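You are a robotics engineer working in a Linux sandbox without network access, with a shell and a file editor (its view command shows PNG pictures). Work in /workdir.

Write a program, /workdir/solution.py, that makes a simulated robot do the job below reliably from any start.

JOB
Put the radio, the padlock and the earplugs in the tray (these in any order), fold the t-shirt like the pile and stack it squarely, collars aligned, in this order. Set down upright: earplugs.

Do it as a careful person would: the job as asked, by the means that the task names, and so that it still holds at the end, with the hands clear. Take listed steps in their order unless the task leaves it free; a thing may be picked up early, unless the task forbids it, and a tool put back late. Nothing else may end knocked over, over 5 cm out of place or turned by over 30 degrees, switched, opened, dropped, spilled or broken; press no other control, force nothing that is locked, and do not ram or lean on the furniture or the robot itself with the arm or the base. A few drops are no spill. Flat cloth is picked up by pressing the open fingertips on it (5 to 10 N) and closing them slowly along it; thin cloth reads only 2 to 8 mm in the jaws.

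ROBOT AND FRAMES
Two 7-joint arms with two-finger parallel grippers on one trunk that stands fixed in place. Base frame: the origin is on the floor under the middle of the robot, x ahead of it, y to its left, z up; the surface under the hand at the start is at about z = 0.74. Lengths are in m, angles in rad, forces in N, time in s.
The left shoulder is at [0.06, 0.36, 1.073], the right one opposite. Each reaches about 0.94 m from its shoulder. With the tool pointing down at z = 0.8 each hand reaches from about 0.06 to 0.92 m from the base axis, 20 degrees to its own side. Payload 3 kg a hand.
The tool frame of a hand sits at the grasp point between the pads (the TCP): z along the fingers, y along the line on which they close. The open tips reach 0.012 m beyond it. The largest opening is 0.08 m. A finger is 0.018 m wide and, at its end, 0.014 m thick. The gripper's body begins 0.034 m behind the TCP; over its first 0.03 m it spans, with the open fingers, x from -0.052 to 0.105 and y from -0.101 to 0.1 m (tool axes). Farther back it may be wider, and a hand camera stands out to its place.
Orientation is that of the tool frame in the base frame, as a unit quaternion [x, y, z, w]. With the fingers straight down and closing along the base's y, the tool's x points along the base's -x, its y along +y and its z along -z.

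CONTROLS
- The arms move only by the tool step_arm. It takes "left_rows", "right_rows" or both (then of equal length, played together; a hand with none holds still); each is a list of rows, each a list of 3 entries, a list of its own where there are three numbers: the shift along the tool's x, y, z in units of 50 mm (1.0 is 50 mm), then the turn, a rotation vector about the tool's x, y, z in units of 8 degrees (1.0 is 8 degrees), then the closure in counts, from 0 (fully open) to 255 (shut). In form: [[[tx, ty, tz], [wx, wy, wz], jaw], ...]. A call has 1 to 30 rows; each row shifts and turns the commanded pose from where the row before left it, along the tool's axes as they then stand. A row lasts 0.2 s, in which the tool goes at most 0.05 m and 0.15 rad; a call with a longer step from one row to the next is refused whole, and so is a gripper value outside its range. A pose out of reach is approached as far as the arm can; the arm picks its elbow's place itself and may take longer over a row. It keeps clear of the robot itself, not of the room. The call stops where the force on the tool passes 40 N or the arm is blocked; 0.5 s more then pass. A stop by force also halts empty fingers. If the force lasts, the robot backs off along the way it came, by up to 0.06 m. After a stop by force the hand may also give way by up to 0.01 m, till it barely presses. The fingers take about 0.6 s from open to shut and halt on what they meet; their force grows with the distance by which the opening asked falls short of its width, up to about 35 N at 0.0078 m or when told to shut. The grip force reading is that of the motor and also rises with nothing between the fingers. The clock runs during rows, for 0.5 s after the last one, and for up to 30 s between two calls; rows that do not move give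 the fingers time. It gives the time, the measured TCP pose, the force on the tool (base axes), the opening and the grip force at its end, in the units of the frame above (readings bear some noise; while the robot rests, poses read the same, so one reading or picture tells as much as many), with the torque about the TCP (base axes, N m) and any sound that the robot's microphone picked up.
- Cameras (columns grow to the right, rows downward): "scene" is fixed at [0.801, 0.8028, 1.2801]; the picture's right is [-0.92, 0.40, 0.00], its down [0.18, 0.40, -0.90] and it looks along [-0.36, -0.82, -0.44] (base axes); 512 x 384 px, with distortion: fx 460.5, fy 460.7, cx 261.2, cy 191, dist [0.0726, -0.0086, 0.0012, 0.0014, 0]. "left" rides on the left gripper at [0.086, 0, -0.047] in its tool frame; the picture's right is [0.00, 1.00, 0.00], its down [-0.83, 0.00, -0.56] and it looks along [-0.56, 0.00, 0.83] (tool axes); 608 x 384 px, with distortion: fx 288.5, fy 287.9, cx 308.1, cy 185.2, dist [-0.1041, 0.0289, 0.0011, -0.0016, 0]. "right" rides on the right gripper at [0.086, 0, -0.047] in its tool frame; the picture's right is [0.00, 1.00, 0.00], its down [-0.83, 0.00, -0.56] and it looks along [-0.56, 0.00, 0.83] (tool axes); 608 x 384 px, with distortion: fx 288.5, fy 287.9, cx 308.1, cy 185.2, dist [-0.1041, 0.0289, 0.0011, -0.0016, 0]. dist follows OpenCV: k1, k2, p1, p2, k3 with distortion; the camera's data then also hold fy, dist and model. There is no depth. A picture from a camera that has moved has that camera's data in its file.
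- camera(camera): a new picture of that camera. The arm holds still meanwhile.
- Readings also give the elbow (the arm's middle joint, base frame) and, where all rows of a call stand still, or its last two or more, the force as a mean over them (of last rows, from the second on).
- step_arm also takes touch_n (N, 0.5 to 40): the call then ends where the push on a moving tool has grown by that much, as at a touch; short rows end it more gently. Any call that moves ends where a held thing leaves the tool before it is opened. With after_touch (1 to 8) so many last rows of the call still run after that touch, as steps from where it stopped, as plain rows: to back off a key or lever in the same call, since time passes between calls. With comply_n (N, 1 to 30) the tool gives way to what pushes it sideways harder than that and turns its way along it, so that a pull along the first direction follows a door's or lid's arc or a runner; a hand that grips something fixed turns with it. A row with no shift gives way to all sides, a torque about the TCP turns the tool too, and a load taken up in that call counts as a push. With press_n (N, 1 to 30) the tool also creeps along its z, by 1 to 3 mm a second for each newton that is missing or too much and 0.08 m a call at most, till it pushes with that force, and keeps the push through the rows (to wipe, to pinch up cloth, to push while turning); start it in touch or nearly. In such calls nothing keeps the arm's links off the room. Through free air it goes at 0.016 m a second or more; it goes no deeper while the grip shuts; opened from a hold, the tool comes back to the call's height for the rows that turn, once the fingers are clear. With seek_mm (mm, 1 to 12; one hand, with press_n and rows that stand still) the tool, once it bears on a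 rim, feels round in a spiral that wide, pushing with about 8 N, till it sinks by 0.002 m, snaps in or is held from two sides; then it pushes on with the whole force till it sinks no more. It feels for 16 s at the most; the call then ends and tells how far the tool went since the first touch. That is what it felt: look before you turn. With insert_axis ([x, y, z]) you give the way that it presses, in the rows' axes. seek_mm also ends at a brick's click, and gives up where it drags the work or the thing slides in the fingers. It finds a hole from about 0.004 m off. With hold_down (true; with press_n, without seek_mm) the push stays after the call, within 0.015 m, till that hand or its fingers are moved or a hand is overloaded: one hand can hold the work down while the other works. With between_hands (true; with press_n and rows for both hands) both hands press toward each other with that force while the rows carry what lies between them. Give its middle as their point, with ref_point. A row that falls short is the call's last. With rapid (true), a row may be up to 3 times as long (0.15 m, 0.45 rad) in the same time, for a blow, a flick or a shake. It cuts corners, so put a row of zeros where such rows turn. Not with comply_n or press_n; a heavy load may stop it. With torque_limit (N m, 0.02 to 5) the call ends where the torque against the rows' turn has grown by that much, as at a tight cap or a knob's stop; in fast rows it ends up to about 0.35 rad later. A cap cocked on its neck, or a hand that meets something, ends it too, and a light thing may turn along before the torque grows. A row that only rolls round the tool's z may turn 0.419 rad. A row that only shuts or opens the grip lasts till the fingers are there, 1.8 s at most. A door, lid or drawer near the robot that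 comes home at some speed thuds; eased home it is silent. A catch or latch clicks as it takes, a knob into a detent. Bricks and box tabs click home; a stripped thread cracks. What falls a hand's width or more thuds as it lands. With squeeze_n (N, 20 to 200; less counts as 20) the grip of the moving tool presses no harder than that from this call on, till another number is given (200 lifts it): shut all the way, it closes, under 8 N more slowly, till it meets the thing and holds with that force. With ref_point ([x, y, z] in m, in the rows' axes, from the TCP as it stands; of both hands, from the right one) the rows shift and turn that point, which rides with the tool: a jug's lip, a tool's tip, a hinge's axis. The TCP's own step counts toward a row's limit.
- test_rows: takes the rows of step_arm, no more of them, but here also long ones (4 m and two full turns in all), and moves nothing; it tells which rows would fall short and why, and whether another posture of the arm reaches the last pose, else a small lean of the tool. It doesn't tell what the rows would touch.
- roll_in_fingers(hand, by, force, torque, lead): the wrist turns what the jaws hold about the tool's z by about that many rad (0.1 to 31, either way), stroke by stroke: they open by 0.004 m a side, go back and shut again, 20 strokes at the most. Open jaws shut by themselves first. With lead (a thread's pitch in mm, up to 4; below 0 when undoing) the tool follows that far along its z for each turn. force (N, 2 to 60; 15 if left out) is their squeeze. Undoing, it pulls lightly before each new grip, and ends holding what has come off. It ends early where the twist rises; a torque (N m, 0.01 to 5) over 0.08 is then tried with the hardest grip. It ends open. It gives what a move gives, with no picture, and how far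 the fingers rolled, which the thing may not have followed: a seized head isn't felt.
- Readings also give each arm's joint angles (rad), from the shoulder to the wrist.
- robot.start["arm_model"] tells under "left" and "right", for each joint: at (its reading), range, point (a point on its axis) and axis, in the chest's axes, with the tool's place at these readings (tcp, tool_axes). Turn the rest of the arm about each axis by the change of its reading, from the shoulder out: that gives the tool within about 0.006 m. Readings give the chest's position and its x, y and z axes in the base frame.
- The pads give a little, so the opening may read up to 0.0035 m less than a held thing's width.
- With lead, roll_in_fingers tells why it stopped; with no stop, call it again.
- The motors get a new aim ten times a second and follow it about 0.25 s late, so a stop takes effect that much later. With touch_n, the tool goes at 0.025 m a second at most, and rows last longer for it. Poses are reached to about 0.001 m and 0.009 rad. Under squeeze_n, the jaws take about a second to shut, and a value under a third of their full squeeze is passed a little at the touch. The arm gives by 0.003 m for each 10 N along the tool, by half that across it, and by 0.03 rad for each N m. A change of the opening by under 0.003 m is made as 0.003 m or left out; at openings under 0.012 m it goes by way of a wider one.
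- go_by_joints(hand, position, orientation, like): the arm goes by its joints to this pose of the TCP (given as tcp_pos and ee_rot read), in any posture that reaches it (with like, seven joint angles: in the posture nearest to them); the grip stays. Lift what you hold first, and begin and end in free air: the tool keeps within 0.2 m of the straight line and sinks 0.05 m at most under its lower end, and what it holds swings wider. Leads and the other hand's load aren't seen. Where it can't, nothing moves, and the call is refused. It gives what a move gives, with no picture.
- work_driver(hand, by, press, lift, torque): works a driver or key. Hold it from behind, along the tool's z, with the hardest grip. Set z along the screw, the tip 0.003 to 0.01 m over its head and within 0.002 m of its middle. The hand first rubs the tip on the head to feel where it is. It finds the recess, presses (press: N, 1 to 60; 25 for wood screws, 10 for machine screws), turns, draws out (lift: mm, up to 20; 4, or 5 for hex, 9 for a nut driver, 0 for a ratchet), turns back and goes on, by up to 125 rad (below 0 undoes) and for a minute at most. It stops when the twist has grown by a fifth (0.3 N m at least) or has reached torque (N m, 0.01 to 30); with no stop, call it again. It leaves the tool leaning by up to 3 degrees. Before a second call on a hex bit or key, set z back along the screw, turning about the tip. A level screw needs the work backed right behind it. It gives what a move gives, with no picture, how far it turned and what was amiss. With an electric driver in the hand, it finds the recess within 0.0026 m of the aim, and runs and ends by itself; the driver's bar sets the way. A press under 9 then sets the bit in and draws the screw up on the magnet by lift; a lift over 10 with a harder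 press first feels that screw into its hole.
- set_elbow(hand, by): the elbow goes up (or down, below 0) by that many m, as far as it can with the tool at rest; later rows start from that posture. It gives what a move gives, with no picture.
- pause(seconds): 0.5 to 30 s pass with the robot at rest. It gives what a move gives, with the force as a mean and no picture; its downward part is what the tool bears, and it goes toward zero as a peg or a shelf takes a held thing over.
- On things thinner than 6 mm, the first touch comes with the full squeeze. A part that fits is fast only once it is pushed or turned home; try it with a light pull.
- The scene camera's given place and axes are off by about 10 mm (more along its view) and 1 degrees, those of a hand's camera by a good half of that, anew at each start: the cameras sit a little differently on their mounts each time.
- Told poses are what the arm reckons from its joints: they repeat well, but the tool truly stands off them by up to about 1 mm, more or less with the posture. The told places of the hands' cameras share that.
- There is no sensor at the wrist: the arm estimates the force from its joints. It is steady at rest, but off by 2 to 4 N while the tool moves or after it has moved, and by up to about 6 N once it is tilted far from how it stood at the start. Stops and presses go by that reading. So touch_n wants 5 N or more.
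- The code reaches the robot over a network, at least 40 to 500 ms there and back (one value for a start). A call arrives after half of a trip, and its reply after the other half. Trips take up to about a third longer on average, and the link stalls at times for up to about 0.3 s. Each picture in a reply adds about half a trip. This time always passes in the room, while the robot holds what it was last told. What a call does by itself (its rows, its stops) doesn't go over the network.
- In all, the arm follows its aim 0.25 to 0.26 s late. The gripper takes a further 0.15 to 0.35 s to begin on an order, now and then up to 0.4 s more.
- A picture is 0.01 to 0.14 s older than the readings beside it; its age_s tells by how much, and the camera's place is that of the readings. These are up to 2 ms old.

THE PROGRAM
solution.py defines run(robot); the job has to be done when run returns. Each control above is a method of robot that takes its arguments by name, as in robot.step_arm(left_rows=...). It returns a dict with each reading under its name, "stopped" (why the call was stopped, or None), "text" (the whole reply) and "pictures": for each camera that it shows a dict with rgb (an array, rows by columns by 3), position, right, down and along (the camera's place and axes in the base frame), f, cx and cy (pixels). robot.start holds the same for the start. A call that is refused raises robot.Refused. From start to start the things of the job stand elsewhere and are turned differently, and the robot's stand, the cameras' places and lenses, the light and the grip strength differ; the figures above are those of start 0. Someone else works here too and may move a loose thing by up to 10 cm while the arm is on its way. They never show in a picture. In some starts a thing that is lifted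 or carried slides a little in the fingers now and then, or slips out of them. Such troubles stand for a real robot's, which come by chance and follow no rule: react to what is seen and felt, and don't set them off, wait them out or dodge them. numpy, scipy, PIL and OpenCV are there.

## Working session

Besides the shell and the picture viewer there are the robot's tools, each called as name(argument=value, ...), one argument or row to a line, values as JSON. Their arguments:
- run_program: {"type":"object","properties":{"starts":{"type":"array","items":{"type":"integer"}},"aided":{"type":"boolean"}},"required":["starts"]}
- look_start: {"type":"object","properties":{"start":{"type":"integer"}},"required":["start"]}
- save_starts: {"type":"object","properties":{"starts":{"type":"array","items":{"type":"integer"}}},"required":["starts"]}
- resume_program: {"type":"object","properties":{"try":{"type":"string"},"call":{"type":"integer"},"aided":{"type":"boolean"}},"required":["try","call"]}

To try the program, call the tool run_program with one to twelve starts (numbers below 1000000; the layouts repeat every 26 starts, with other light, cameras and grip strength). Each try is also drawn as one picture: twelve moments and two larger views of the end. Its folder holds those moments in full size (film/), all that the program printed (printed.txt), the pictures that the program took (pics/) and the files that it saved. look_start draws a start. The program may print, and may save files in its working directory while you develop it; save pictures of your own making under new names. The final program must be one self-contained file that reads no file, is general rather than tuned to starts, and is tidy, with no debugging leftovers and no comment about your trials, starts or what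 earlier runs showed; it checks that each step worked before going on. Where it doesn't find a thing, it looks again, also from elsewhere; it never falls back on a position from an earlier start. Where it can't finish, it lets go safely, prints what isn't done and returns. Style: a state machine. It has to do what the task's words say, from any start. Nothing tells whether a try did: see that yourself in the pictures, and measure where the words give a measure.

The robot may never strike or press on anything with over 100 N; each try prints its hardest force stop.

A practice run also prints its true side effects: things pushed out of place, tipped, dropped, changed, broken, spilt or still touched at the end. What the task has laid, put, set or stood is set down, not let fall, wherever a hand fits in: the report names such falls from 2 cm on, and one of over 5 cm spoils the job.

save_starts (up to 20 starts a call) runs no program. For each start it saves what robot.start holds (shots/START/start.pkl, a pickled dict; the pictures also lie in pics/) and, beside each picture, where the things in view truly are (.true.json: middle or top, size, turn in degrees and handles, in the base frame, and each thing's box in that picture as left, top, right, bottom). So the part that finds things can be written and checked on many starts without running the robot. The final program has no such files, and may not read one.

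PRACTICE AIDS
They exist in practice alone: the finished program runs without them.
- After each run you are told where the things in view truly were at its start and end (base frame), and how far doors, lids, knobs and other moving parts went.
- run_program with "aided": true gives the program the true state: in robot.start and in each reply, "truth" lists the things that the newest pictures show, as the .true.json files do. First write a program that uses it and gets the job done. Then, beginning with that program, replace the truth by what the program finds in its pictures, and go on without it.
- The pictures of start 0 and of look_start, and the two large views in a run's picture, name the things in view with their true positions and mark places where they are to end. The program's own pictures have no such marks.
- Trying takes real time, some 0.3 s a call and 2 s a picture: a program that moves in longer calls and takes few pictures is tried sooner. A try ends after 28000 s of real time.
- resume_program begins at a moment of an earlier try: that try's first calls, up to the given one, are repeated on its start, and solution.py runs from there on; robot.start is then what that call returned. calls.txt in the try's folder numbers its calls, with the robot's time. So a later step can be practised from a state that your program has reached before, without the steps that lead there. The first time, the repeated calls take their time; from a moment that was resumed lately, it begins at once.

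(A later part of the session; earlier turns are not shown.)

View /workdir/runs/043_start32/film.png

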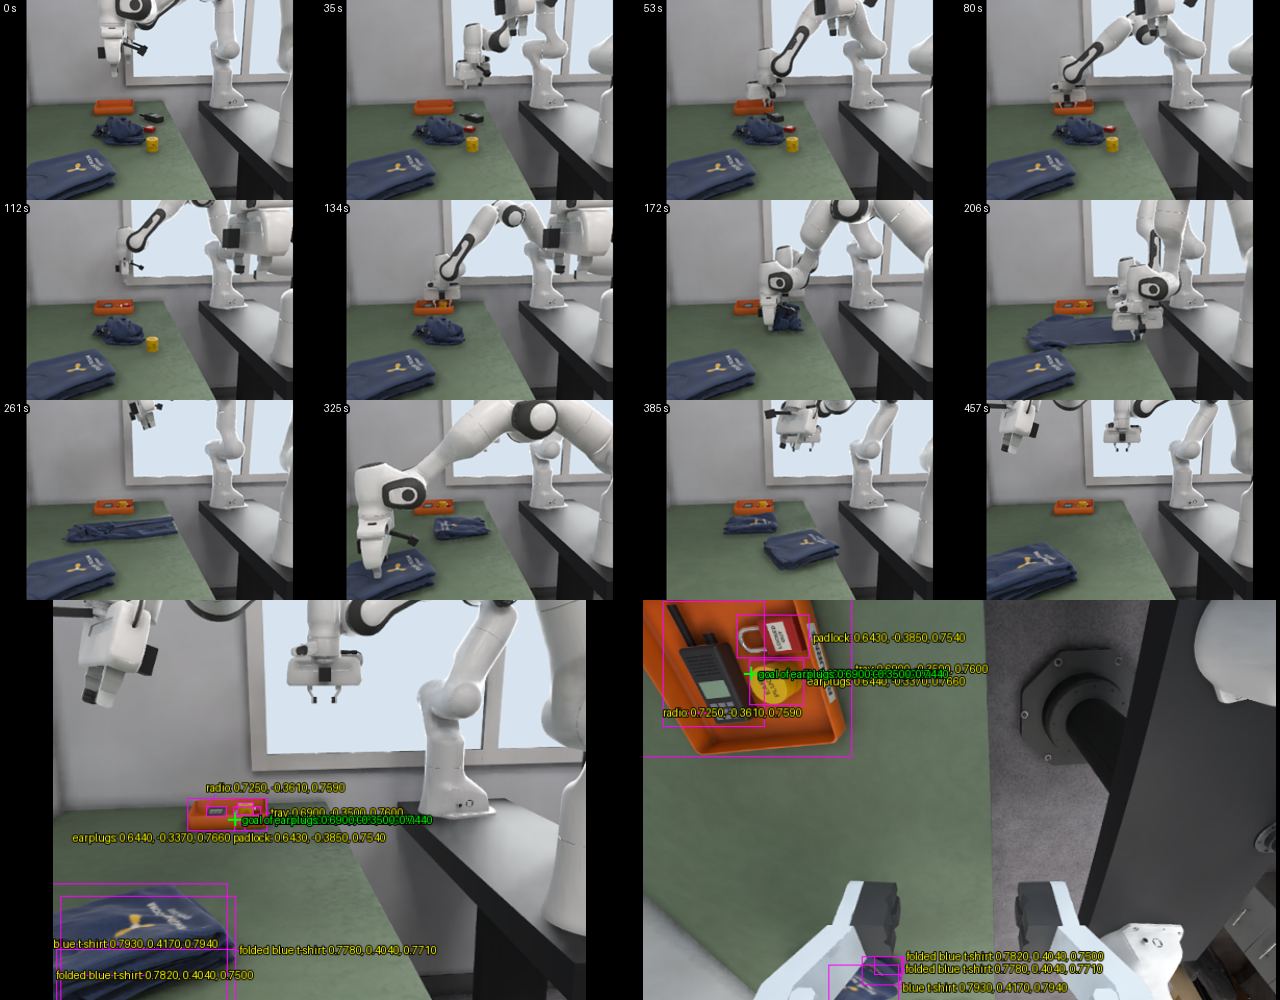

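```bash
cd /workdir && wc -l src/*.py && cat src/k_shirt.py
```

```text
   130 src/a_head.py
   235 src/b_view.py
   263 src/c_arm.py
   251 src/d_scene.py
   120 src/e_items.py
   122 src/f_shirt.py
   156 src/g_cloth.py
   291 src/j_job.py
   472 src/k_shirt.py
     4 src/z_run.py
  2044 total

    # ------------------------------------------------------------ the t-shirt: opening it out

    def lane(self, half):
        """The middle and the half width of the free strip between tray and pile that is nearest to straight ahead."""
        low, high = self.table.across(self.tray.corners).max(), self.table.across(self.pile.corners).min()
        half = min(half, (high - low) / 2)
        return float(np.clip(0.0, low + half, high - half)), half

    def spot(self, deep, across):
        """A place on the table, counted from its edge or, where that is very near, from the hands' nearest work."""
        return self.table.place(deep + max(0.0, 0.36 - self.table.edge), across)

    def pair(self, across, *stations):
        """Paths for both hands, facing each other, through stations of depth, half distance and height."""
        return {h: [pose(self.spot(deep, across + SIDE[h] * half), height, self.table.yaw - SIDE[h] * QUARTER)
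                    for deep, half, height in stations] for h in HANDS}

    def see(self, views, height=0.004):
        return Shirt(views, self.table, self.spot(0.25, self.lane(1.0)[0]), [self.tray, self.pile], height)

    def overview(self):
        """The t-shirt as both hands see it from high up; after each miss they look from elsewhere."""
        body, middle = self.body, self.lane(0.3)[0] + (0.0, 0.12, -0.12)[self.troubles["t-shirt"] % 3]
        low = [h for h in HANDS if body.pose(h)[2] < TABLE_Z + 0.12]
        if low:
            body.travel({h: [raised(body.pose(h), 0.13)] for h in low})
        deep = max(0.13, self.table.deep(self.sheet.centre if self.sheet else self.spot(0.26, 0)) - 0.13)
        goals = {h: pose(self.table.place(deep, middle + SIDE[h] * 0.175), 0.45, self.table.yaw, -0.3) for h in HANDS}
        if self.heap is not None or not body.move({h: [p] for h, p in goals.items()}, speed=0.4, spin=1.6, opening=0.08):
            for hand in sorted(HANDS, key=lambda h: SIDE[h] * body.pose(h)[1]):
                self.go(hand, [goals[hand]])
        return self.see([body.look(h) for h in HANDS], 0.012 if self.sheet or self.halved else 0.005)

    def read_shirt(self):
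        """See how the t-shirt lies and choose the step that fits."""
        shirt = self.shirt = self.overview()
        self.troubles["t-shirt"] = 0
        self.packet = shirt.packet() if self.halved else None
        if self.packet:
            return "line_up"
        if self.home and np.linalg.norm(self.home.centre - self.pile.centre) > 0.04:
            return "return_pile"
        self.sheet = self.spread_sheet()
        if self.sheet and shirt.printed() is None:
            return self.next_fold()
        face_up, self.sheet, self.folds = self.sheet is not None, None, 0
        if self.heap or self.tow:
            return "tow_tip"
        if self.table.deep(shirt.outline).min() < 0.009 and self.table.deep(shirt.centre) < 0.26:
            self.goal = 0.07
            return "shift_shirt"
        self.halved, hem = False, shirt.body(self.table.inward, 0.12)
        if hem and abs(hem.half[1] - Shirt.HALF) < 0.022 and not face_up and self.shakes < 3:
            return "shake_out"
        return "take_pair" if self.laid_out else "take_tip"

    def tow_tip(self):
        """Take the tip at the heap's near left and tow it round to the right, so that another tip trails behind.

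        A tip beyond the right hand's reach is towed the first part of the way by the left hand.
        """
        table, inward, left, yaw = self.table, self.table.inward, self.table.left, self.table.yaw
        self.park("left")
        if self.tow:
            (tip, middle), into, shift = self.tow, inward, np.zeros(2)
        else:
            tip, into = self.shirt.tip(lambda xy: xy @ unit(left - inward))
            middle = table.place(min(table.deep(self.shirt.centre), max(0.24, 0.62 - table.edge)),
                                 max(table.across(self.shirt.centre), -0.03 if table.edge < 0.42 else 0.01))
            shift = middle - self.shirt.centre
        view = self.overlook(tip, 0.3, ["right"])
        if view:
            tip, into = self.see([view], 0.006).tip(lambda xy: -np.linalg.norm(xy - tip))
        grip, turning = tip + 0.02 * into, middle - 0.2 * inward + 0.03 * left
        hand = "right" if self.body.arms["right"].lean(pose(grip, 0.017)) < 0.2 else "left"
        self.make_way(hand, grip, turning)
        turned = self.cloth.yaw(hand, [grip], left_of(into), angle_of(into))
        self.cloth.pinch({hand: (pose(grip, 0.017, turned), 0 * into)}, 0.03)
        path = [pose(grip, 0.06, turned), pose(grip + shift, 0.06, turned)]
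        if hand == "left":
            path += [pose(turning, 0.06, yaw), pose(turning, 0.022, yaw)]
        else:
            path += [pose(turning, 0.07, yaw), pose(middle - 0.18 * inward - 0.14 * left, 0.07, yaw + 0.8),
                     pose(middle - 0.1 * inward - 0.27 * left, 0.08, yaw + QUARTER)]
        self.heap = None
        try:
            self.cloth.carry({hand: path}, spin=1.0)
        finally:
            self.tow = self.body.pose(hand)[:2], middle
        if hand == "left":
            self.cloth.release([hand])
            return "tow_tip"
        self.tow, self.tail = None, ("left", middle + 0.02 * inward, 0.22, unit(inward + 0.7 * left))
        return "take_second"

    def take_tip(self):
        """Take a near tip with the right hand: on the right, or on the left to turn the print to the table."""
        table, arm = self.table, self.body.arms["right"]
        way = (1 if self.shirt.printed() else -1) * table.left - table.inward
        tip, into = self.shirt.tip(lambda xy: 0.15 * xy @ way - arm.lean(pose(xy, 0.017)) - (table.deep(xy) < 0.009))
        self.park("left", far=True)
        self.cloth.pinch({"right": self.cloth.tip_grip("right", tip, into, 0.018, table.yaw + 0.8)}, 0.03)
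        return "hoist"

    def hoist(self):
        """Let the t-shirt hang from one hand, then trail it toward that hand's side, which lays its lowest tip bare."""
        hand = "right" if self.cloth.holds("right") else "left"
        side, (middle, room) = SIDE[hand], self.lane(0.29)
        self.body.grip({OTHER[hand]: 0.08})
        self.park(OTHER[hand], far=True)
        here, yaw = self.body.pose(hand), self.table.yaw - side * QUARTER
        self.cloth.carry({hand: [raised(here, max(0.35, here[2] - TABLE_Z)),
                                 pose(self.spot(0.19, middle - side * 0.13), 0.58, yaw)]}, spin=1.0)
        self.cloth.carry({hand: [pose(self.spot(0.18, middle + side * 0.03), 0.42, yaw),
                                 pose(self.spot(0.16, middle + side * (room - 0.04)), 0.2, yaw)]})
        self.tail = OTHER[hand], self.spot(0.17, middle + side * (room - 0.46)), 0.3, -side * self.table.left
        return "take_second"

    def take_second(self):
        """Take the trailing tip with the free hand."""
        hand, above, height, trail = self.tail
        yaw = self.table.yaw - SIDE[hand] * QUARTER
        self.body.travel({hand: [pose(above, height, yaw, -0.15)]}, speed=0.4, spin=1.5, opening=0.08)
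        tip, into = self.see([self.body.look(hand)], 0.006).tip(lambda xy: xy @ trail)
        self.cloth.pinch({hand: self.cloth.tip_grip(hand, tip, into, 0.011, yaw)}, 0.028)
        return "open_out"

    def take_pair(self):
        """Where opening out has not laid the hem bare, take the tip that hung lowest and the one farthest from it."""
        table = self.table
        lowest = self.shirt.tip(lambda xy: -0.5 * table.deep(xy) - (table.deep(xy) < 0.009))
        tips = sorted((lowest, self.shirt.tip(lambda xy: np.linalg.norm(xy - lowest[0]))), key=lambda t: -table.across(t[0]))
        self.laid_out = False
        self.cloth.pinch({h: self.cloth.tip_grip(h, *tip, 0.015, table.yaw - SIDE[h] * QUARTER)
                          for h, tip in zip(HANDS, tips)}, 0.03)
        return "open_out"

    def open_out(self):
        """Let the t-shirt hang between the hands and draw it onto the table, which leaves its hem near and smooth."""
        middle, room = self.lane(0.29)
        half = min(0.23, room - 0.03)
        start = max(-0.04, 0.305 - self.table.edge)
        low = 0.27 if start < -0.025 else 0.365
        start -= self.table.deep(self.spot(0, 0))
        end = self.farthest(middle, start + 0.42, half, 0.05, 0.35)
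        self.cloth.carry(self.pair(middle, (0.12, 0.17, 0.25), (start + 0.02, 0.23, 0.4)), speed=0.3, spin=1.0)
        self.cloth.carry(self.pair(middle, (start, 0.23, low), (start + 0.09, 0.23, low - 0.09),
                                   (start + 0.24, half, low / 2 - 0.025), (end, half, 0.05)), speed=0.25)
        self.cloth.release(HANDS)
        self.laid_out, self.shakes = True, 0
        return "read_shirt"

    def shake_out(self):
        """Lift the t-shirt by the corners of its hem and lay it toward the robot, which leaves it flat."""
        box, middle = self.shirt.body(self.table.inward, 0.12), self.lane(0.25)[0]
        self.laid_out, self.shakes = False, self.shakes + 1
        self.cloth.pinch({h: (pose(box.point(0.03 - box.half[0], SIDE[h] * (box.half[1] - 0.022)), 0.017,
                                   box.angle - SIDE[h] * QUARTER), -box.along) for h in HANDS}, 0.028)
        far = self.farthest(middle, 0.505, 0.155, 0.48, 1.0)
        end = min(0.03, far - 0.46)
        self.cloth.carry(self.pair(middle, (0.12, 0.135, 0.15), (0.2, 0.155, 0.5)), speed=0.3)
        self.cloth.carry(self.pair(middle, (far, 0.155, 0.485)), spin=1.0)
        self.cloth.carry(self.pair(middle, *[(far, 0.155, 0.478)] * 3, (far - 0.15, 0.155, 0.32), (end + 0.05, 0.155, 0.05),
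                                   (end, 0.155, 0.022)), spin=1.0)
        self.cloth.release(HANDS)
        return "read_shirt"

    def farthest(self, across, deep, half, height, lean):
        """The depth, up to the given one, that the pair of hands reaches without leaning by more than so much."""
        while deep > 0 and any(self.body.arms[h].lean(path[0]) > lean
                               for h, path in self.pair(across, (deep, half, height)).items()):
            deep -= 0.005
        return deep

    # ------------------------------------------------------------ the t-shirt: folding it

    def spread_sheet(self):
        """The box of the body from hem to collar, where the t-shirt lies spread at full length; else None."""
        shirt, box = self.shirt, self.sheet
        if box is None:
            box = shirt.body(self.table.inward, 0.19)
            if box is None or abs(box.half[1] - Shirt.HALF) > 0.012:
                return None
        elif self.folds >= 4 and self.overhang() > 0.01:
            box = shirt.midline(box)
        neck, hem = shirt.neck(box), box.point(-box.half[0], 0)
        if neck is None and self.sheet:
            end = shirt.reach(box.centre, box.along, np.linspace(-0.06, 0.06, 13)).max()
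            neck = box.point(end, 0) if abs(end - box.half[0]) < 0.04 else None
        if neck is None:
            return None
        along = unit(neck - hem)
        near = shirt.reach(neck, -along, np.linspace(-0.05, 0.05, 5))
        overhangs = self.table.deep(neck - near.max() * along) < 0.012
        if near.min() < (0.3 if overhangs else 0.43) or shirt.area < 0.16 * near.min():
            return None
        length = max(2 * box.half[0] if self.sheet else Shirt.LENGTH, near.max()) if overhangs else np.median(near)
        return Solid(neck - length / 2 * along, angle_of(along), (length / 2, Shirt.HALF), 0.0)

    def flap(self):
        """The next part of a side to fold in: that side's hand, where to take the part and where to lay it.

        The sleeves come first, then the hem's corners, which go a little farther in, then whatever still juts out.
        """
        shirt = self.shirt
        sheet = shirt.midline(self.sheet) if self.folds >= 4 else self.sheet
        hem = Solid(sheet.point(-sheet.half[0], 0), sheet.angle, (0, 0), 0.0)
        outline = hem.local(shirt.outline)
        for part, hand in itertools.product(("sleeve", "corner", "rest") if self.folds < 8 else (), HANDS):
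            side = SIDE[hand]
            if part == "sleeve":
                reaches = shirt.reach(hem.centre, side * left_of(hem.along), -side * np.linspace(0.31, 0.37, 5))
                ahead, reach, limit, fold = 0.34, np.median(reaches), 0.14, 0.1
            elif part == "corner":
                ahead, reach = outline[np.argmax(outline @ (-0.9, side))] * (1, side) + (0.016, 0)
                limit, fold = 0.114, 0.085
            else:
                ahead, reach = outline[np.argmax(outline @ (-0.03, side))] * (1, side)
                limit, fold = 0.12 + 0.03 * ahead, 0.092
            if reach > limit:
                width = reach - 0.023
                ahead += max(0.0, 0.014 - self.table.deep(hem.point(ahead, side * width)))
                return hand, hem.point(ahead, side * width), hem.point(ahead, side * min(2 * fold - width, width - 0.06))
        return None

    def next_fold(self):
        """The hem has to lie on the table for the sides to be folded, and to hang over its edge for the last fold."""
        flap = self.flap()
        if flap and (self.overhang() < 0.03 or self.table.deep(flap[1]) > 0.04):
            return "fold_side"
        self.goal = self.overhang() + 0.015 if flap else -self.setback()
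        self.folds = self.folds if flap else max(4, self.folds)
        return "shift_shirt" if self.goal else "fold_half"

    def fold_side(self):
        own, grip, landing = self.flap()
        out, arms = SIDE[own] * left_of(self.sheet.along), self.body.arms
        hand = min(HANDS, key=lambda h: max(arms[h].lean(pose(xy, 0.02)) for xy in (grip, landing)) + 0.3 * (h != own))
        if hand != own:
            self.park(own, far=True)
        yaw = self.cloth.yaw(hand, [grip, landing], out)
        self.folds += 1
        self.cloth.pinch({hand: (pose(grip, 0.017, yaw), out)}, 0.028)
        self.cloth.carry({hand: self.cloth.arc(grip, landing, yaw)}, speed=0.12)
        self.cloth.release([hand])
        return "read_shirt"

    def collar_grips(self):
        """For each hand a grip on its corner at the strip's collar end."""
        sheet, grips = self.sheet, {}
        for hand in HANDS:
            out = heading(sheet.angle + SIDE[hand] * 0.6)
            grip = self.shirt.corner(heading(sheet.angle + SIDE[hand] * 0.75)) - 0.028 * out
            grips[hand] = pose(grip, 0.017, angle_of(out) - SIDE[hand] * QUARTER, 0.2), out
        return grips

    def overhang(self):
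        """By how much the strip's hem reaches past the table's edge."""
        return -self.table.deep(self.sheet.point(-self.sheet.half[0], 0))

    def setback(self):
        """How far to draw the strip back for its hem to hang over the edge and both hands to reach its collar end."""
        grips = self.collar_grips()
        for back in np.arange(0, 0.3, 0.005):
            shift = -back * self.table.inward
            if self.overhang() + back > OVERHANG - 0.005 and all(
                    self.body.arms[h].lean(p + np.r_[0.015 * out + shift, 0, 0, 0, 0]) < 0.03 for h, (p, out) in grips.items()):
                break
        return back and back + 0.012

    def shift_shirt(self):
        """Slide the t-shirt inward or outward, pressing as near to its leading end as can be."""
        table, shirt, sheet = self.table, self.shirt, self.sheet
        axis, shift = sheet or Solid(shirt.centre, table.yaw, (0, 0), 0.0), self.goal * table.inward
        hand = "left" if table.across(axis.centre) > -0.06 else "right"
        inside = shirt.grid.depth(shirt.mask)
        press = max((axis.point(ahead, 0) for ahead in np.arange(-0.2, 0.1, 0.005)), key=lambda xy: (
            min(table.deep([xy, xy + shift]).min(), 0.07), min(shirt.grid.read(inside, xy), 0.05),
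            -max(self.body.arms[hand].lean(pose(p, 0.02)) for p in (xy, xy + shift)), xy @ shift))
        self.park(OTHER[hand])
        self.cloth.slide(hand, [pose(xy, 0, axis.angle) for xy in (press, press + shift)], (0.03 if sheet else 0.05, 0.016), 7)
        self.sheet = sheet and sheet.shifted(shift)
        return "read_shirt"

    def fold_half(self):
        """Fold the collar end over onto the hem, where the collar falls open over the edge; then slide the packet in.

        Lifting the collar end draws the strip in until no more of it hangs over the edge than is safe.
        """
        strip, grips, paths = self.shirt.midline(self.sheet), self.collar_grips(), {}
        crease = self.overhang() - OVERHANG
        self.cloth.pinch(grips, 0.03)
        for hand, (grip, _) in grips.items():
            ahead, aside = strip.local(grip[:2]) + (0, SIDE[hand] * 0.005)
            paths[hand] = [pose(strip.point(crease + share * ahead, aside), height, *grip[3:]) for share, height in TURNOVER]
        self.cloth.carry(paths, speed=0.15)
        self.cloth.release(HANDS)
        self.halved = True
        self.packet = Solid(strip.point(crease - 0.12, 0), strip.angle + math.pi, (0.12, 0.105), 0.03)
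        self.body.travel({h: [raised(self.body.pose(h), 0.17)] for h in HANDS})
        self.park("right")
        press = strip.point(crease - 0.085, 0)
        shift = (0.225 - self.table.deep(press)) * self.table.inward
        self.cloth.slide("left", [pose(xy, 0, strip.angle) for xy in (press, press + shift)])
        self.packet = self.packet.shifted(shift)
        return "line_up"

    # ------------------------------------------------------------ the t-shirt: stacking it

    @staticmethod
    def astride(box, ahead, height):
        """Poses for both hands, facing each other across the axis of the packet or the pile."""
        return {h: pose(box.point(ahead, SIDE[h] * 0.078), height, box.angle - SIDE[h] * QUARTER, 0.12) for h in HANDS}

    def strain(self, poses):
        return max(self.body.arms[h].lean(p) for h, p in poses.items())

    def station(self, pile, margin):
        """Where the packet has to lie for both hands to draw it onto a pile that stands so; None if they cannot."""
        table = self.table
        across = table.across(pile.corners).min() - 0.15 - margin
        station = Solid(table.place(table.deep(pile.corners).max() + 0.03, across), table.yaw, self.packet.half, 0.03)
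        roomy = across > table.across(self.tray.corners).max() + 0.17 + margin / 2
        reached = (self.strain(self.astride(station, margin - 0.1, 0.02)) < 0.03
                   and self.strain(self.astride(pile, 0.135 + margin, 0.15)) < 0.5)
        return station if roomy and reached else None

    def berth(self, view):
        """The nearest place at which both hands reach over the pile and to which it can be pushed; or None."""
        pile, table = self.pile, self.table
        if self.station(pile, self.margin - 0.02):
            return pile
        grid = Grid.around(pile.centre, 0.3, 0.003)
        top = view.top(grid)
        clutter = grid.xy[opened(top.seen & ~top.table, 3) & (pile.distance(grid.xy) > 0.03) & table.covers(grid)]
        ways = [heading(table.yaw + a) for a in np.radians(np.arange(180, 281, 5))]
        ways = [way for way in ways if self.cloth.can_shove(pile, way, clutter)]
        for length, way in itertools.product(np.arange(0.03, 0.5, 0.01), ways):
            moved = pile.shifted(length * way)
            if table.deep(moved.centre) > 0.11 and self.station(moved, self.margin):
                return moved
        return None

    def see_pile(self, height=PILE_HEIGHT):
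        view = self.overlook(self.pile.centre, 0.38, ["left"]) or self.body.look("left")
        pile = find_pile([view], self.pile, height)
        if pile is None:
            raise Trouble("the pile does not show as it should")
        self.pile = pile
        return view

    def see_packet(self):
        view = self.overlook(self.packet.centre, 0.36, ["left"]) or self.body.look("left")
        self.shirt = Shirt([view], self.table, self.packet.centre, [self.tray, self.pile], 0.015)
        self.packet = self.shirt.packet()
        if self.packet is None:
            raise Trouble("the folded t-shirt has lost its shape")

    def line_up(self):
        """Choose the next move that brings the pile within reach of both hands and the packet beside it."""
        self.park("right")
        view = self.see_pile()
        self.home = self.home or self.pile
        berth = self.berth(view)
        if berth is None and self.table.deep(self.pile.centre) > 0.22:
            return "pull_pile"
        if berth is None:
            self.margin -= 0.012
            return "line_up" if self.margin > -0.02 else self.give_up()
        self.see_packet()
        station = self.station(berth, self.margin) or self.station(berth, self.margin - 0.02)
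        offset, twist = station.local(self.packet.centre), wrap(station.angle - self.packet.angle)
        if (abs(twist) > 0.2 or not -0.02 < offset[0] < 0.04 or not -0.03 < offset[1] < 0.025
                or self.strain(self.astride(self.packet, -0.105, 0.02)) > 0.05):
            self.goal = station
            return "slide_packet"
        self.goal = berth
        return "stack" if berth is self.pile else "push_pile"

    def slide_packet(self):
        """Twist the packet round, so that its collar points away, and slide it to its station."""
        packet, goal = self.packet, self.goal
        hand = min(HANDS, key=lambda h: np.linalg.norm(self.shoulders[h][:2] - goal.centre))
        outward = goal.centre - self.shoulders[hand][:2]
        offset = goal.local(goal.centre - max(0.0, np.linalg.norm(outward) - 0.765) * unit(outward))
        twist = wrap(goal.angle - packet.angle)
        yaw = angle_of(outward) - SIDE[hand] * 0.8 - twist / 2
        pivot = packet.centre + max(0.0, 0.17 - self.table.deep(packet.centre)) * self.table.inward
        turning = [pose(pivot, 0, yaw), pose(pivot, 0, yaw + twist)] if abs(twist) > 0.8 else []
        self.make_way(hand, packet.centre, goal.centre)
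        self.cloth.slide(hand, [pose(packet.point(*offset), 0, yaw), *turning,
                                pose(goal.point(*offset) + 0.04 * (goal.centre - packet.centre), 0, yaw + 1.03 * twist)])
        self.packet = goal
        return "line_up"

    def pull_pile(self):
        """Draw a pile whose far side is out of reach nearer by pressing on its top, along which the fingers slip."""
        outward = self.pile.centre - self.shoulders["left"][:2]
        way, yaw = -unit(outward), angle_of(outward)
        press = self.pile.centre + max(-0.02, np.linalg.norm(outward) - 0.79) * way
        self.cloth.slide("left", [pose(xy, 0, yaw) for xy in (press, press + 0.11 * way)], (0.06, 0.054), 8, 0.02)
        self.pile = self.pile.shifted(0.06 * way)
        return "line_up"

    def push_pile(self):
        shift = self.goal.centre - self.pile.centre
        self.stopover = self.stopover or self.pile
        start = self.cloth.pusher(self.pile, unit(shift))
        self.pile = self.pile.shifted(self.cloth.shove("left", start, unit(shift), np.linalg.norm(shift)))
        return "line_up"

    def stack(self):
        """Lift the packet by its fold, with its open end trailing, and draw it onto the pile over the far edge."""
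        packet, pile, grips = self.packet, self.pile, {}
        for hand, grip in self.astride(packet, 0.0, 0.017).items():
            fold = self.shirt.reach(grip[:2], -packet.along, (-0.006, 0, 0.006)).mean()
            grips[hand] = grip - np.r_[(fold - 0.034) * packet.along, 0, 0, 0, 0], -packet.along
        self.body.travel({h: [raised(p, 0.25) + np.r_[SIDE[h] * 0.04 * self.table.left, 0, 0, 0, 0]]
                          for h, (p, _) in grips.items()}, speed=0.35, spin=1.6)
        self.cloth.pinch(grips, 0.047, press=8)

        def over(box, *stations):
            return {h: [self.astride(box, packet.local(grips[h][0][:2])[0] + ahead, height)[h]
                        + np.r_[(left + SIDE[h] * 0.003) * left_of(box.along), 0, 0, 0, 0]
                        for ahead, left, height in stations] for h in HANDS}

        self.cloth.carry(over(packet, (0.01, 0, 0.068), (0.035, 0, 0.12), (0.07, 0, 0.15)), speed=0.15)
        self.cloth.carry(over(pile, (0.205 + self.margin, self.margin, 0.15)), speed=0.15)
        self.cloth.carry(over(pile, (0.13, 0.02, 0.16), (0.045, 0.01, 0.15), (0.0, 0, 0.1), (-0.022, 0, 0.072)), speed=0.12)
        self.cloth.release(HANDS, 0.04)
        self.body.travel({h: [raised(self.body.pose(h), 0.2)] for h in HANDS}, speed=0.15)
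        return "check_stack"

    def check_stack(self):
        """See whether the t-shirt covers the pile squarely, with its collar the same way."""
        under = self.pile
        self.park("right")
        self.see_pile(STACK_HEIGHT)
        overlap = np.abs(under.local(self.pile.corners)).max(0) - under.half
        self.stacked = overlap.max() < 0.033 and abs(wrap(self.pile.angle - under.angle)) < 0.2
        self.ending = True
        return "return_pile"

    def leg(self, goal, slack):
        """The next push toward a goal, as way and length: on the pile's near side, then on its right; None when there."""
        shift = goal.centre - self.pile.centre
        forward = self.table.yaw + wrap(self.pile.angle - self.table.yaw, QUARTER)
        slants = np.array([heading(forward + SLANT), heading(forward + QUARTER - SLANT)])
        lengths = np.linalg.solve(slants.T, shift)
        if lengths.min() > slack:
            return slants[0], lengths[0]
        facing = max((forward, forward + QUARTER), key=lambda angle: shift @ heading(angle))
        way = heading(facing + np.clip(wrap(angle_of(shift) - facing), -SLANT, SLANT))
        return (way, shift @ way) if shift @ way > slack else None

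    def return_pile(self):
        """Push the pile, with or without the t-shirt on it, back along the way it came to where it stood."""
        leg = self.stopover and self.leg(self.stopover, 0.025)
        if leg is None:
            self.stopover, leg = None, self.leg(self.home, 0.014)
        if leg is None:
            return "finish" if self.ending else "read_shirt"
        way, length = leg
        for hand, start, twist, length in self.cloth.nudges(self.pile, way, length):
            self.park(OTHER[hand], far=hand == "right")
            if self.go(hand, [raised(start, 0.17)], twist):
                self.pile = self.pile.shifted(self.cloth.shove(hand, start, way, length))
                self.park("right")
                self.see_pile(self.pile.height)
                return "return_pile"
        raise Trouble("no hand gets behind the pile")
```

```bash
cd /workdir && cat src/g_cloth.py
```

```text
class ClothMoves:
    """The ways in which the hands take, carry and push cloth."""

    def __init__(self, body):
        self.body, self.taken = body, {}

    def yaw(self, hand, places, closing, near=None):
        """A yaw at which the fingers close along a direction and the camera stays off the table at these places."""
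        arm, near = self.body.arms[hand], self.body.pose(hand)[3] if near is None else near

        def cost(yaw):
            dip = max(arm.leaned(pose(xy, 0.016, yaw))[4] for xy in places)
            return abs(yaw - near) + 100 * max(0.0, dip - 0.15)

        return min(arm.yaws(np.mean(places, 0), angle_of(closing) + QUARTER, math.pi), key=cost)

    def tip_grip(self, hand, tip, into, inset, near):
        """A grip on a tip; where the hand has to lean to get there, it closes square to its lean."""
        place, arm = tip + inset * into, self.body.arms[hand]
        closing = left_of(into if arm.lean(pose(place, 0.017)) < 0.05 else place - arm.shoulder[:2])
        return pose(place, 0.017, self.yaw(hand, [place], closing, near)), np.zeros(2)

    def pinch(self, grips, opening, press=7, floor=0.0):
        """Take cloth with each of the hands; one that comes up empty tries again with a wider reach."""
        self.taken.update({h: p for h, (p, _) in grips.items()})
        for attempt in range(3):
            self.gather({h: (p - np.r_[0.004 * attempt * out, 0, 0, 0, 0], out) for h, (p, out) in grips.items()},
                        opening + 0.009 * attempt, press + attempt, floor, 0.04 if attempt else 0.13)
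            grips = {h: grip for h, grip in grips.items() if not self.holds(h)}
            if not grips:
                return
            self.body.move({h: [raised(self.body.pose(h), floor + 0.04)] for h in grips}, speed=0.1)
        raise Trouble("the fingers took no cloth")

    def gather(self, grips, opening, press, floor, approach):
        """Press the open fingers on cloth and close them.

        Each hand's grip is the pose where its fingers are to meet and the way to the finger that is to do the
        moving; where that is zero, both move alike.
        """
        body = self.body
        starts = {h: p + np.r_[out * opening / 2, 0, 0, 0, 0] for h, (p, out) in grips.items()}
        if max(body.arms[h].lean(p) for h, p in starts.items()) > 0.5:
            raise Trouble("the cloth lies out of reach")
        body.travel({h: [raised(p, floor + approach), raised(p, floor + min(approach, 0.06))] for h, p in starts.items()},
                    speed=0.35, spin=1.6, opening=opening)
        body.move({h: [raised(p, floor + 0.022)] for h, p in starts.items()}, speed=0.15)
        rows = {}
        for hand, (_, out) in grips.items():
            shift = body.axes(hand).T @ np.r_[-out * opening / 8, 0] / 0.05 + (0.004, 0, 0)
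            closing = [[shift.tolist(), [0, 0, 0], body.counts(opening * share)] for share in (0.75, 0.5, 0.25, 0.0)]
            rows[hand + "_rows"] = ([[[0, 0, 0], [0, 0, 0], body.jaws[hand]]] * 4 + closing
                                    + [[[-0.004, 0, 0], [0, 0, 0], 255]] * 3)
            body.jaws[hand] = 255
        body.reply = body.robot.step_arm(**rows, press_n=press)

    def holds(self, hand):
        return self.body.jaws[hand] == 255 and self.body.gap(hand) > 0.0012

    def carry(self, paths, **options):
        arrived = self.body.move(paths, **options)
        if not arrived and all(self.holds(h) and np.linalg.norm(self.body.pose(h)[:3] - p[-1][:3]) < 0.05
                               for h, p in paths.items()):
            self.body.move({h: p[-1:] for h, p in paths.items()}, speed=0.1)
            arrived = all(np.linalg.norm(self.body.pose(h)[:3] - p[-1][:3]) < 0.02 for h, p in paths.items())
        if not all(map(self.holds, paths)):
            raise Trouble("the cloth left the fingers")
        if not arrived:
            raise Trouble(f"the cloth did not arrive ({self.body.reply['stopped'] or 'out of reach'})")

    def release(self, hands, opening=0.03):
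        body = self.body
        body.play({h: [body.pose(h) + (0, 0, rise, 0, 0, 0) for rise in (0.001, 0.003, 0.004)] for h in hands},
                  {h: [body.counts(opening)] * 3 for h in hands})

    def put_back(self):
        """Bring what the hands still hold back to where they took it, and let go there."""
        here = {h: self.body.pose(h) for h in HANDS if self.holds(h)}
        if here:
            self.body.move({h: [raised(self.taken[h], min(0.15, p[2] - TABLE_Z)), raised(self.taken[h], 0.025)]
                            for h, p in here.items()}, speed=0.15)
            self.release(here)

    def slide(self, hand, path, heights=(0.028, 0.022), press=5, speed=0.125):
        """Press the open fingers on cloth at the path's first pose and push it over the table along the rest.

        The fingers feel for the cloth between the two heights.
        """
        body, (high, low) = self.body, heights
        body.travel({hand: [raised(path[0], high + 0.11), raised(path[0], high + 0.04)]}, speed=0.35, spin=1.6, opening=0.08)
        body.move({hand: [raised(path[0], high)]}, speed=0.15)
        body.move({hand: [raised(path[0], low)]}, touch_n=7)
        here = body.pose(hand)
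        steps = [here] * 3 + body.sample({hand: [raised(p, here[2] - TABLE_Z) for p in path[1:]]}, 0.2 * speed, 0.14)[hand]
        body.play({hand: steps}, {hand: [0] * len(steps)}, press_n=press)
        body.travel({hand: [raised(body.pose(hand), high + 0.11)]})

    @staticmethod
    def contact(pile, way):
        """Where open fingers meet the pile either side of the line through its middle, and the angle they face."""
        def entry(offset):
            line = pile.centre + offset * left_of(way) - np.arange(0, 0.25, 0.001)[:, None] * way
            return line[np.argmax(pile.distance(line) > 0)]

        left, right = min(((entry(d), entry(-d)) for d in np.arange(0.02, 0.042, 0.002)),
                          key=lambda ends: abs(np.linalg.norm(ends[0] - ends[1]) - 0.08))
        return (left + right) / 2, angle_of(left - right) - QUARTER

    def pusher(self, pile, way):
        """The left hand's pose, a little behind the pile, from which it pushes that one way."""
        (touch, facing), arm = self.contact(pile, way), self.body.arms["left"]
        place = touch - 0.01 * heading(facing) - RUN_UP * way
        yaw = min(arm.yaws(place, facing), key=abs, default=None)
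        if yaw is None:
            return pose(place, 0.018, min(arm.yaws(place, facing, math.pi), key=abs))
        poses = [pose(place, 0.018, yaw, pitch) for pitch in (0.0, -0.08, -0.16)]
        return next((p for p in poses if arm.lean(p) == 0), poses[-1])

    def can_shove(self, pile, way, clutter):
        """Whether the left hand reaches behind the pile, with its fingers clear of these points."""
        start = self.pusher(pile, way)
        fingers = Solid(start[:2], start[3], (0.009, 0.054), 0.0)
        return self.body.arms["left"].lean(start) < 0.03 and fingers.distance(clutter).min(initial=1.0) > 0.012

    def nudges(self, stack, way, length):
        """Ways to push the stack, leaning back so that only the fingertips meet it: hand, start, twist and length."""
        body, (touch, facing) = self.body, self.contact(stack, way)
        place = touch - 0.014 * heading(facing) - RUN_UP * way
        for share, hand, half_turn, twist in itertools.product((1.0, 0.7, 0.45, 0.25), HANDS, (-1, 1), (0.0, 0.5, -0.5)):
            start = pose(place, 0.021, wrap(facing) + half_turn * math.pi, -0.6)
            end = start + np.r_[(RUN_UP + share * length) * way, 0, 0, 0, 0]
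            joints = body.posture(hand, raised(start, 0.17), twist, ())
            if (joints is not None and body.arms[hand].lean(end) == 0
                    and body.foresee(hand, [start, end], (raised(start, 0.17), joints), False)[0] > 0.008):
                yield hand, start, twist, share * length

    def shove(self, hand, start, way, length):
        """Come down to the start, push one way over the table and draw back; tell by how much the hand pushed."""
        body, back = self.body, np.r_[RUN_UP * way, 0, 0, 0, 0]
        body.travel({hand: [raised(start, 0.17), raised(start, 0.09)]}, speed=0.35, spin=1.6, opening=0.08)
        body.move({hand: [raised(start, 0.055)]}, speed=0.12)
        if body.move({hand: [start]}, touch_n=8):
            body.move({hand: [start + back * (1 + length / RUN_UP)]}, speed=0.07)
        here = body.pose(hand)
        body.travel({hand: [here - 0.7 * back, raised(here - 0.7 * back, 0.17)]})
        return max(0.0, (here - start)[:2] @ way - RUN_UP) * way

    @staticmethod
    def arc(start, end, yaw, pitch=0.0, land=0.024, lift=0.8, count=7):
        """The way of an edge that is turned over from start to end."""
        radius = np.linalg.norm(end - start) / 2
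        return [pose(start + (end - start) * (1 - math.cos(t)) / 2,
                     0.016 + lift * radius * math.sin(t) + (land - 0.016) * t / math.pi, yaw, pitch)
                for t in np.linspace(0, math.pi, count)[1:]]
```

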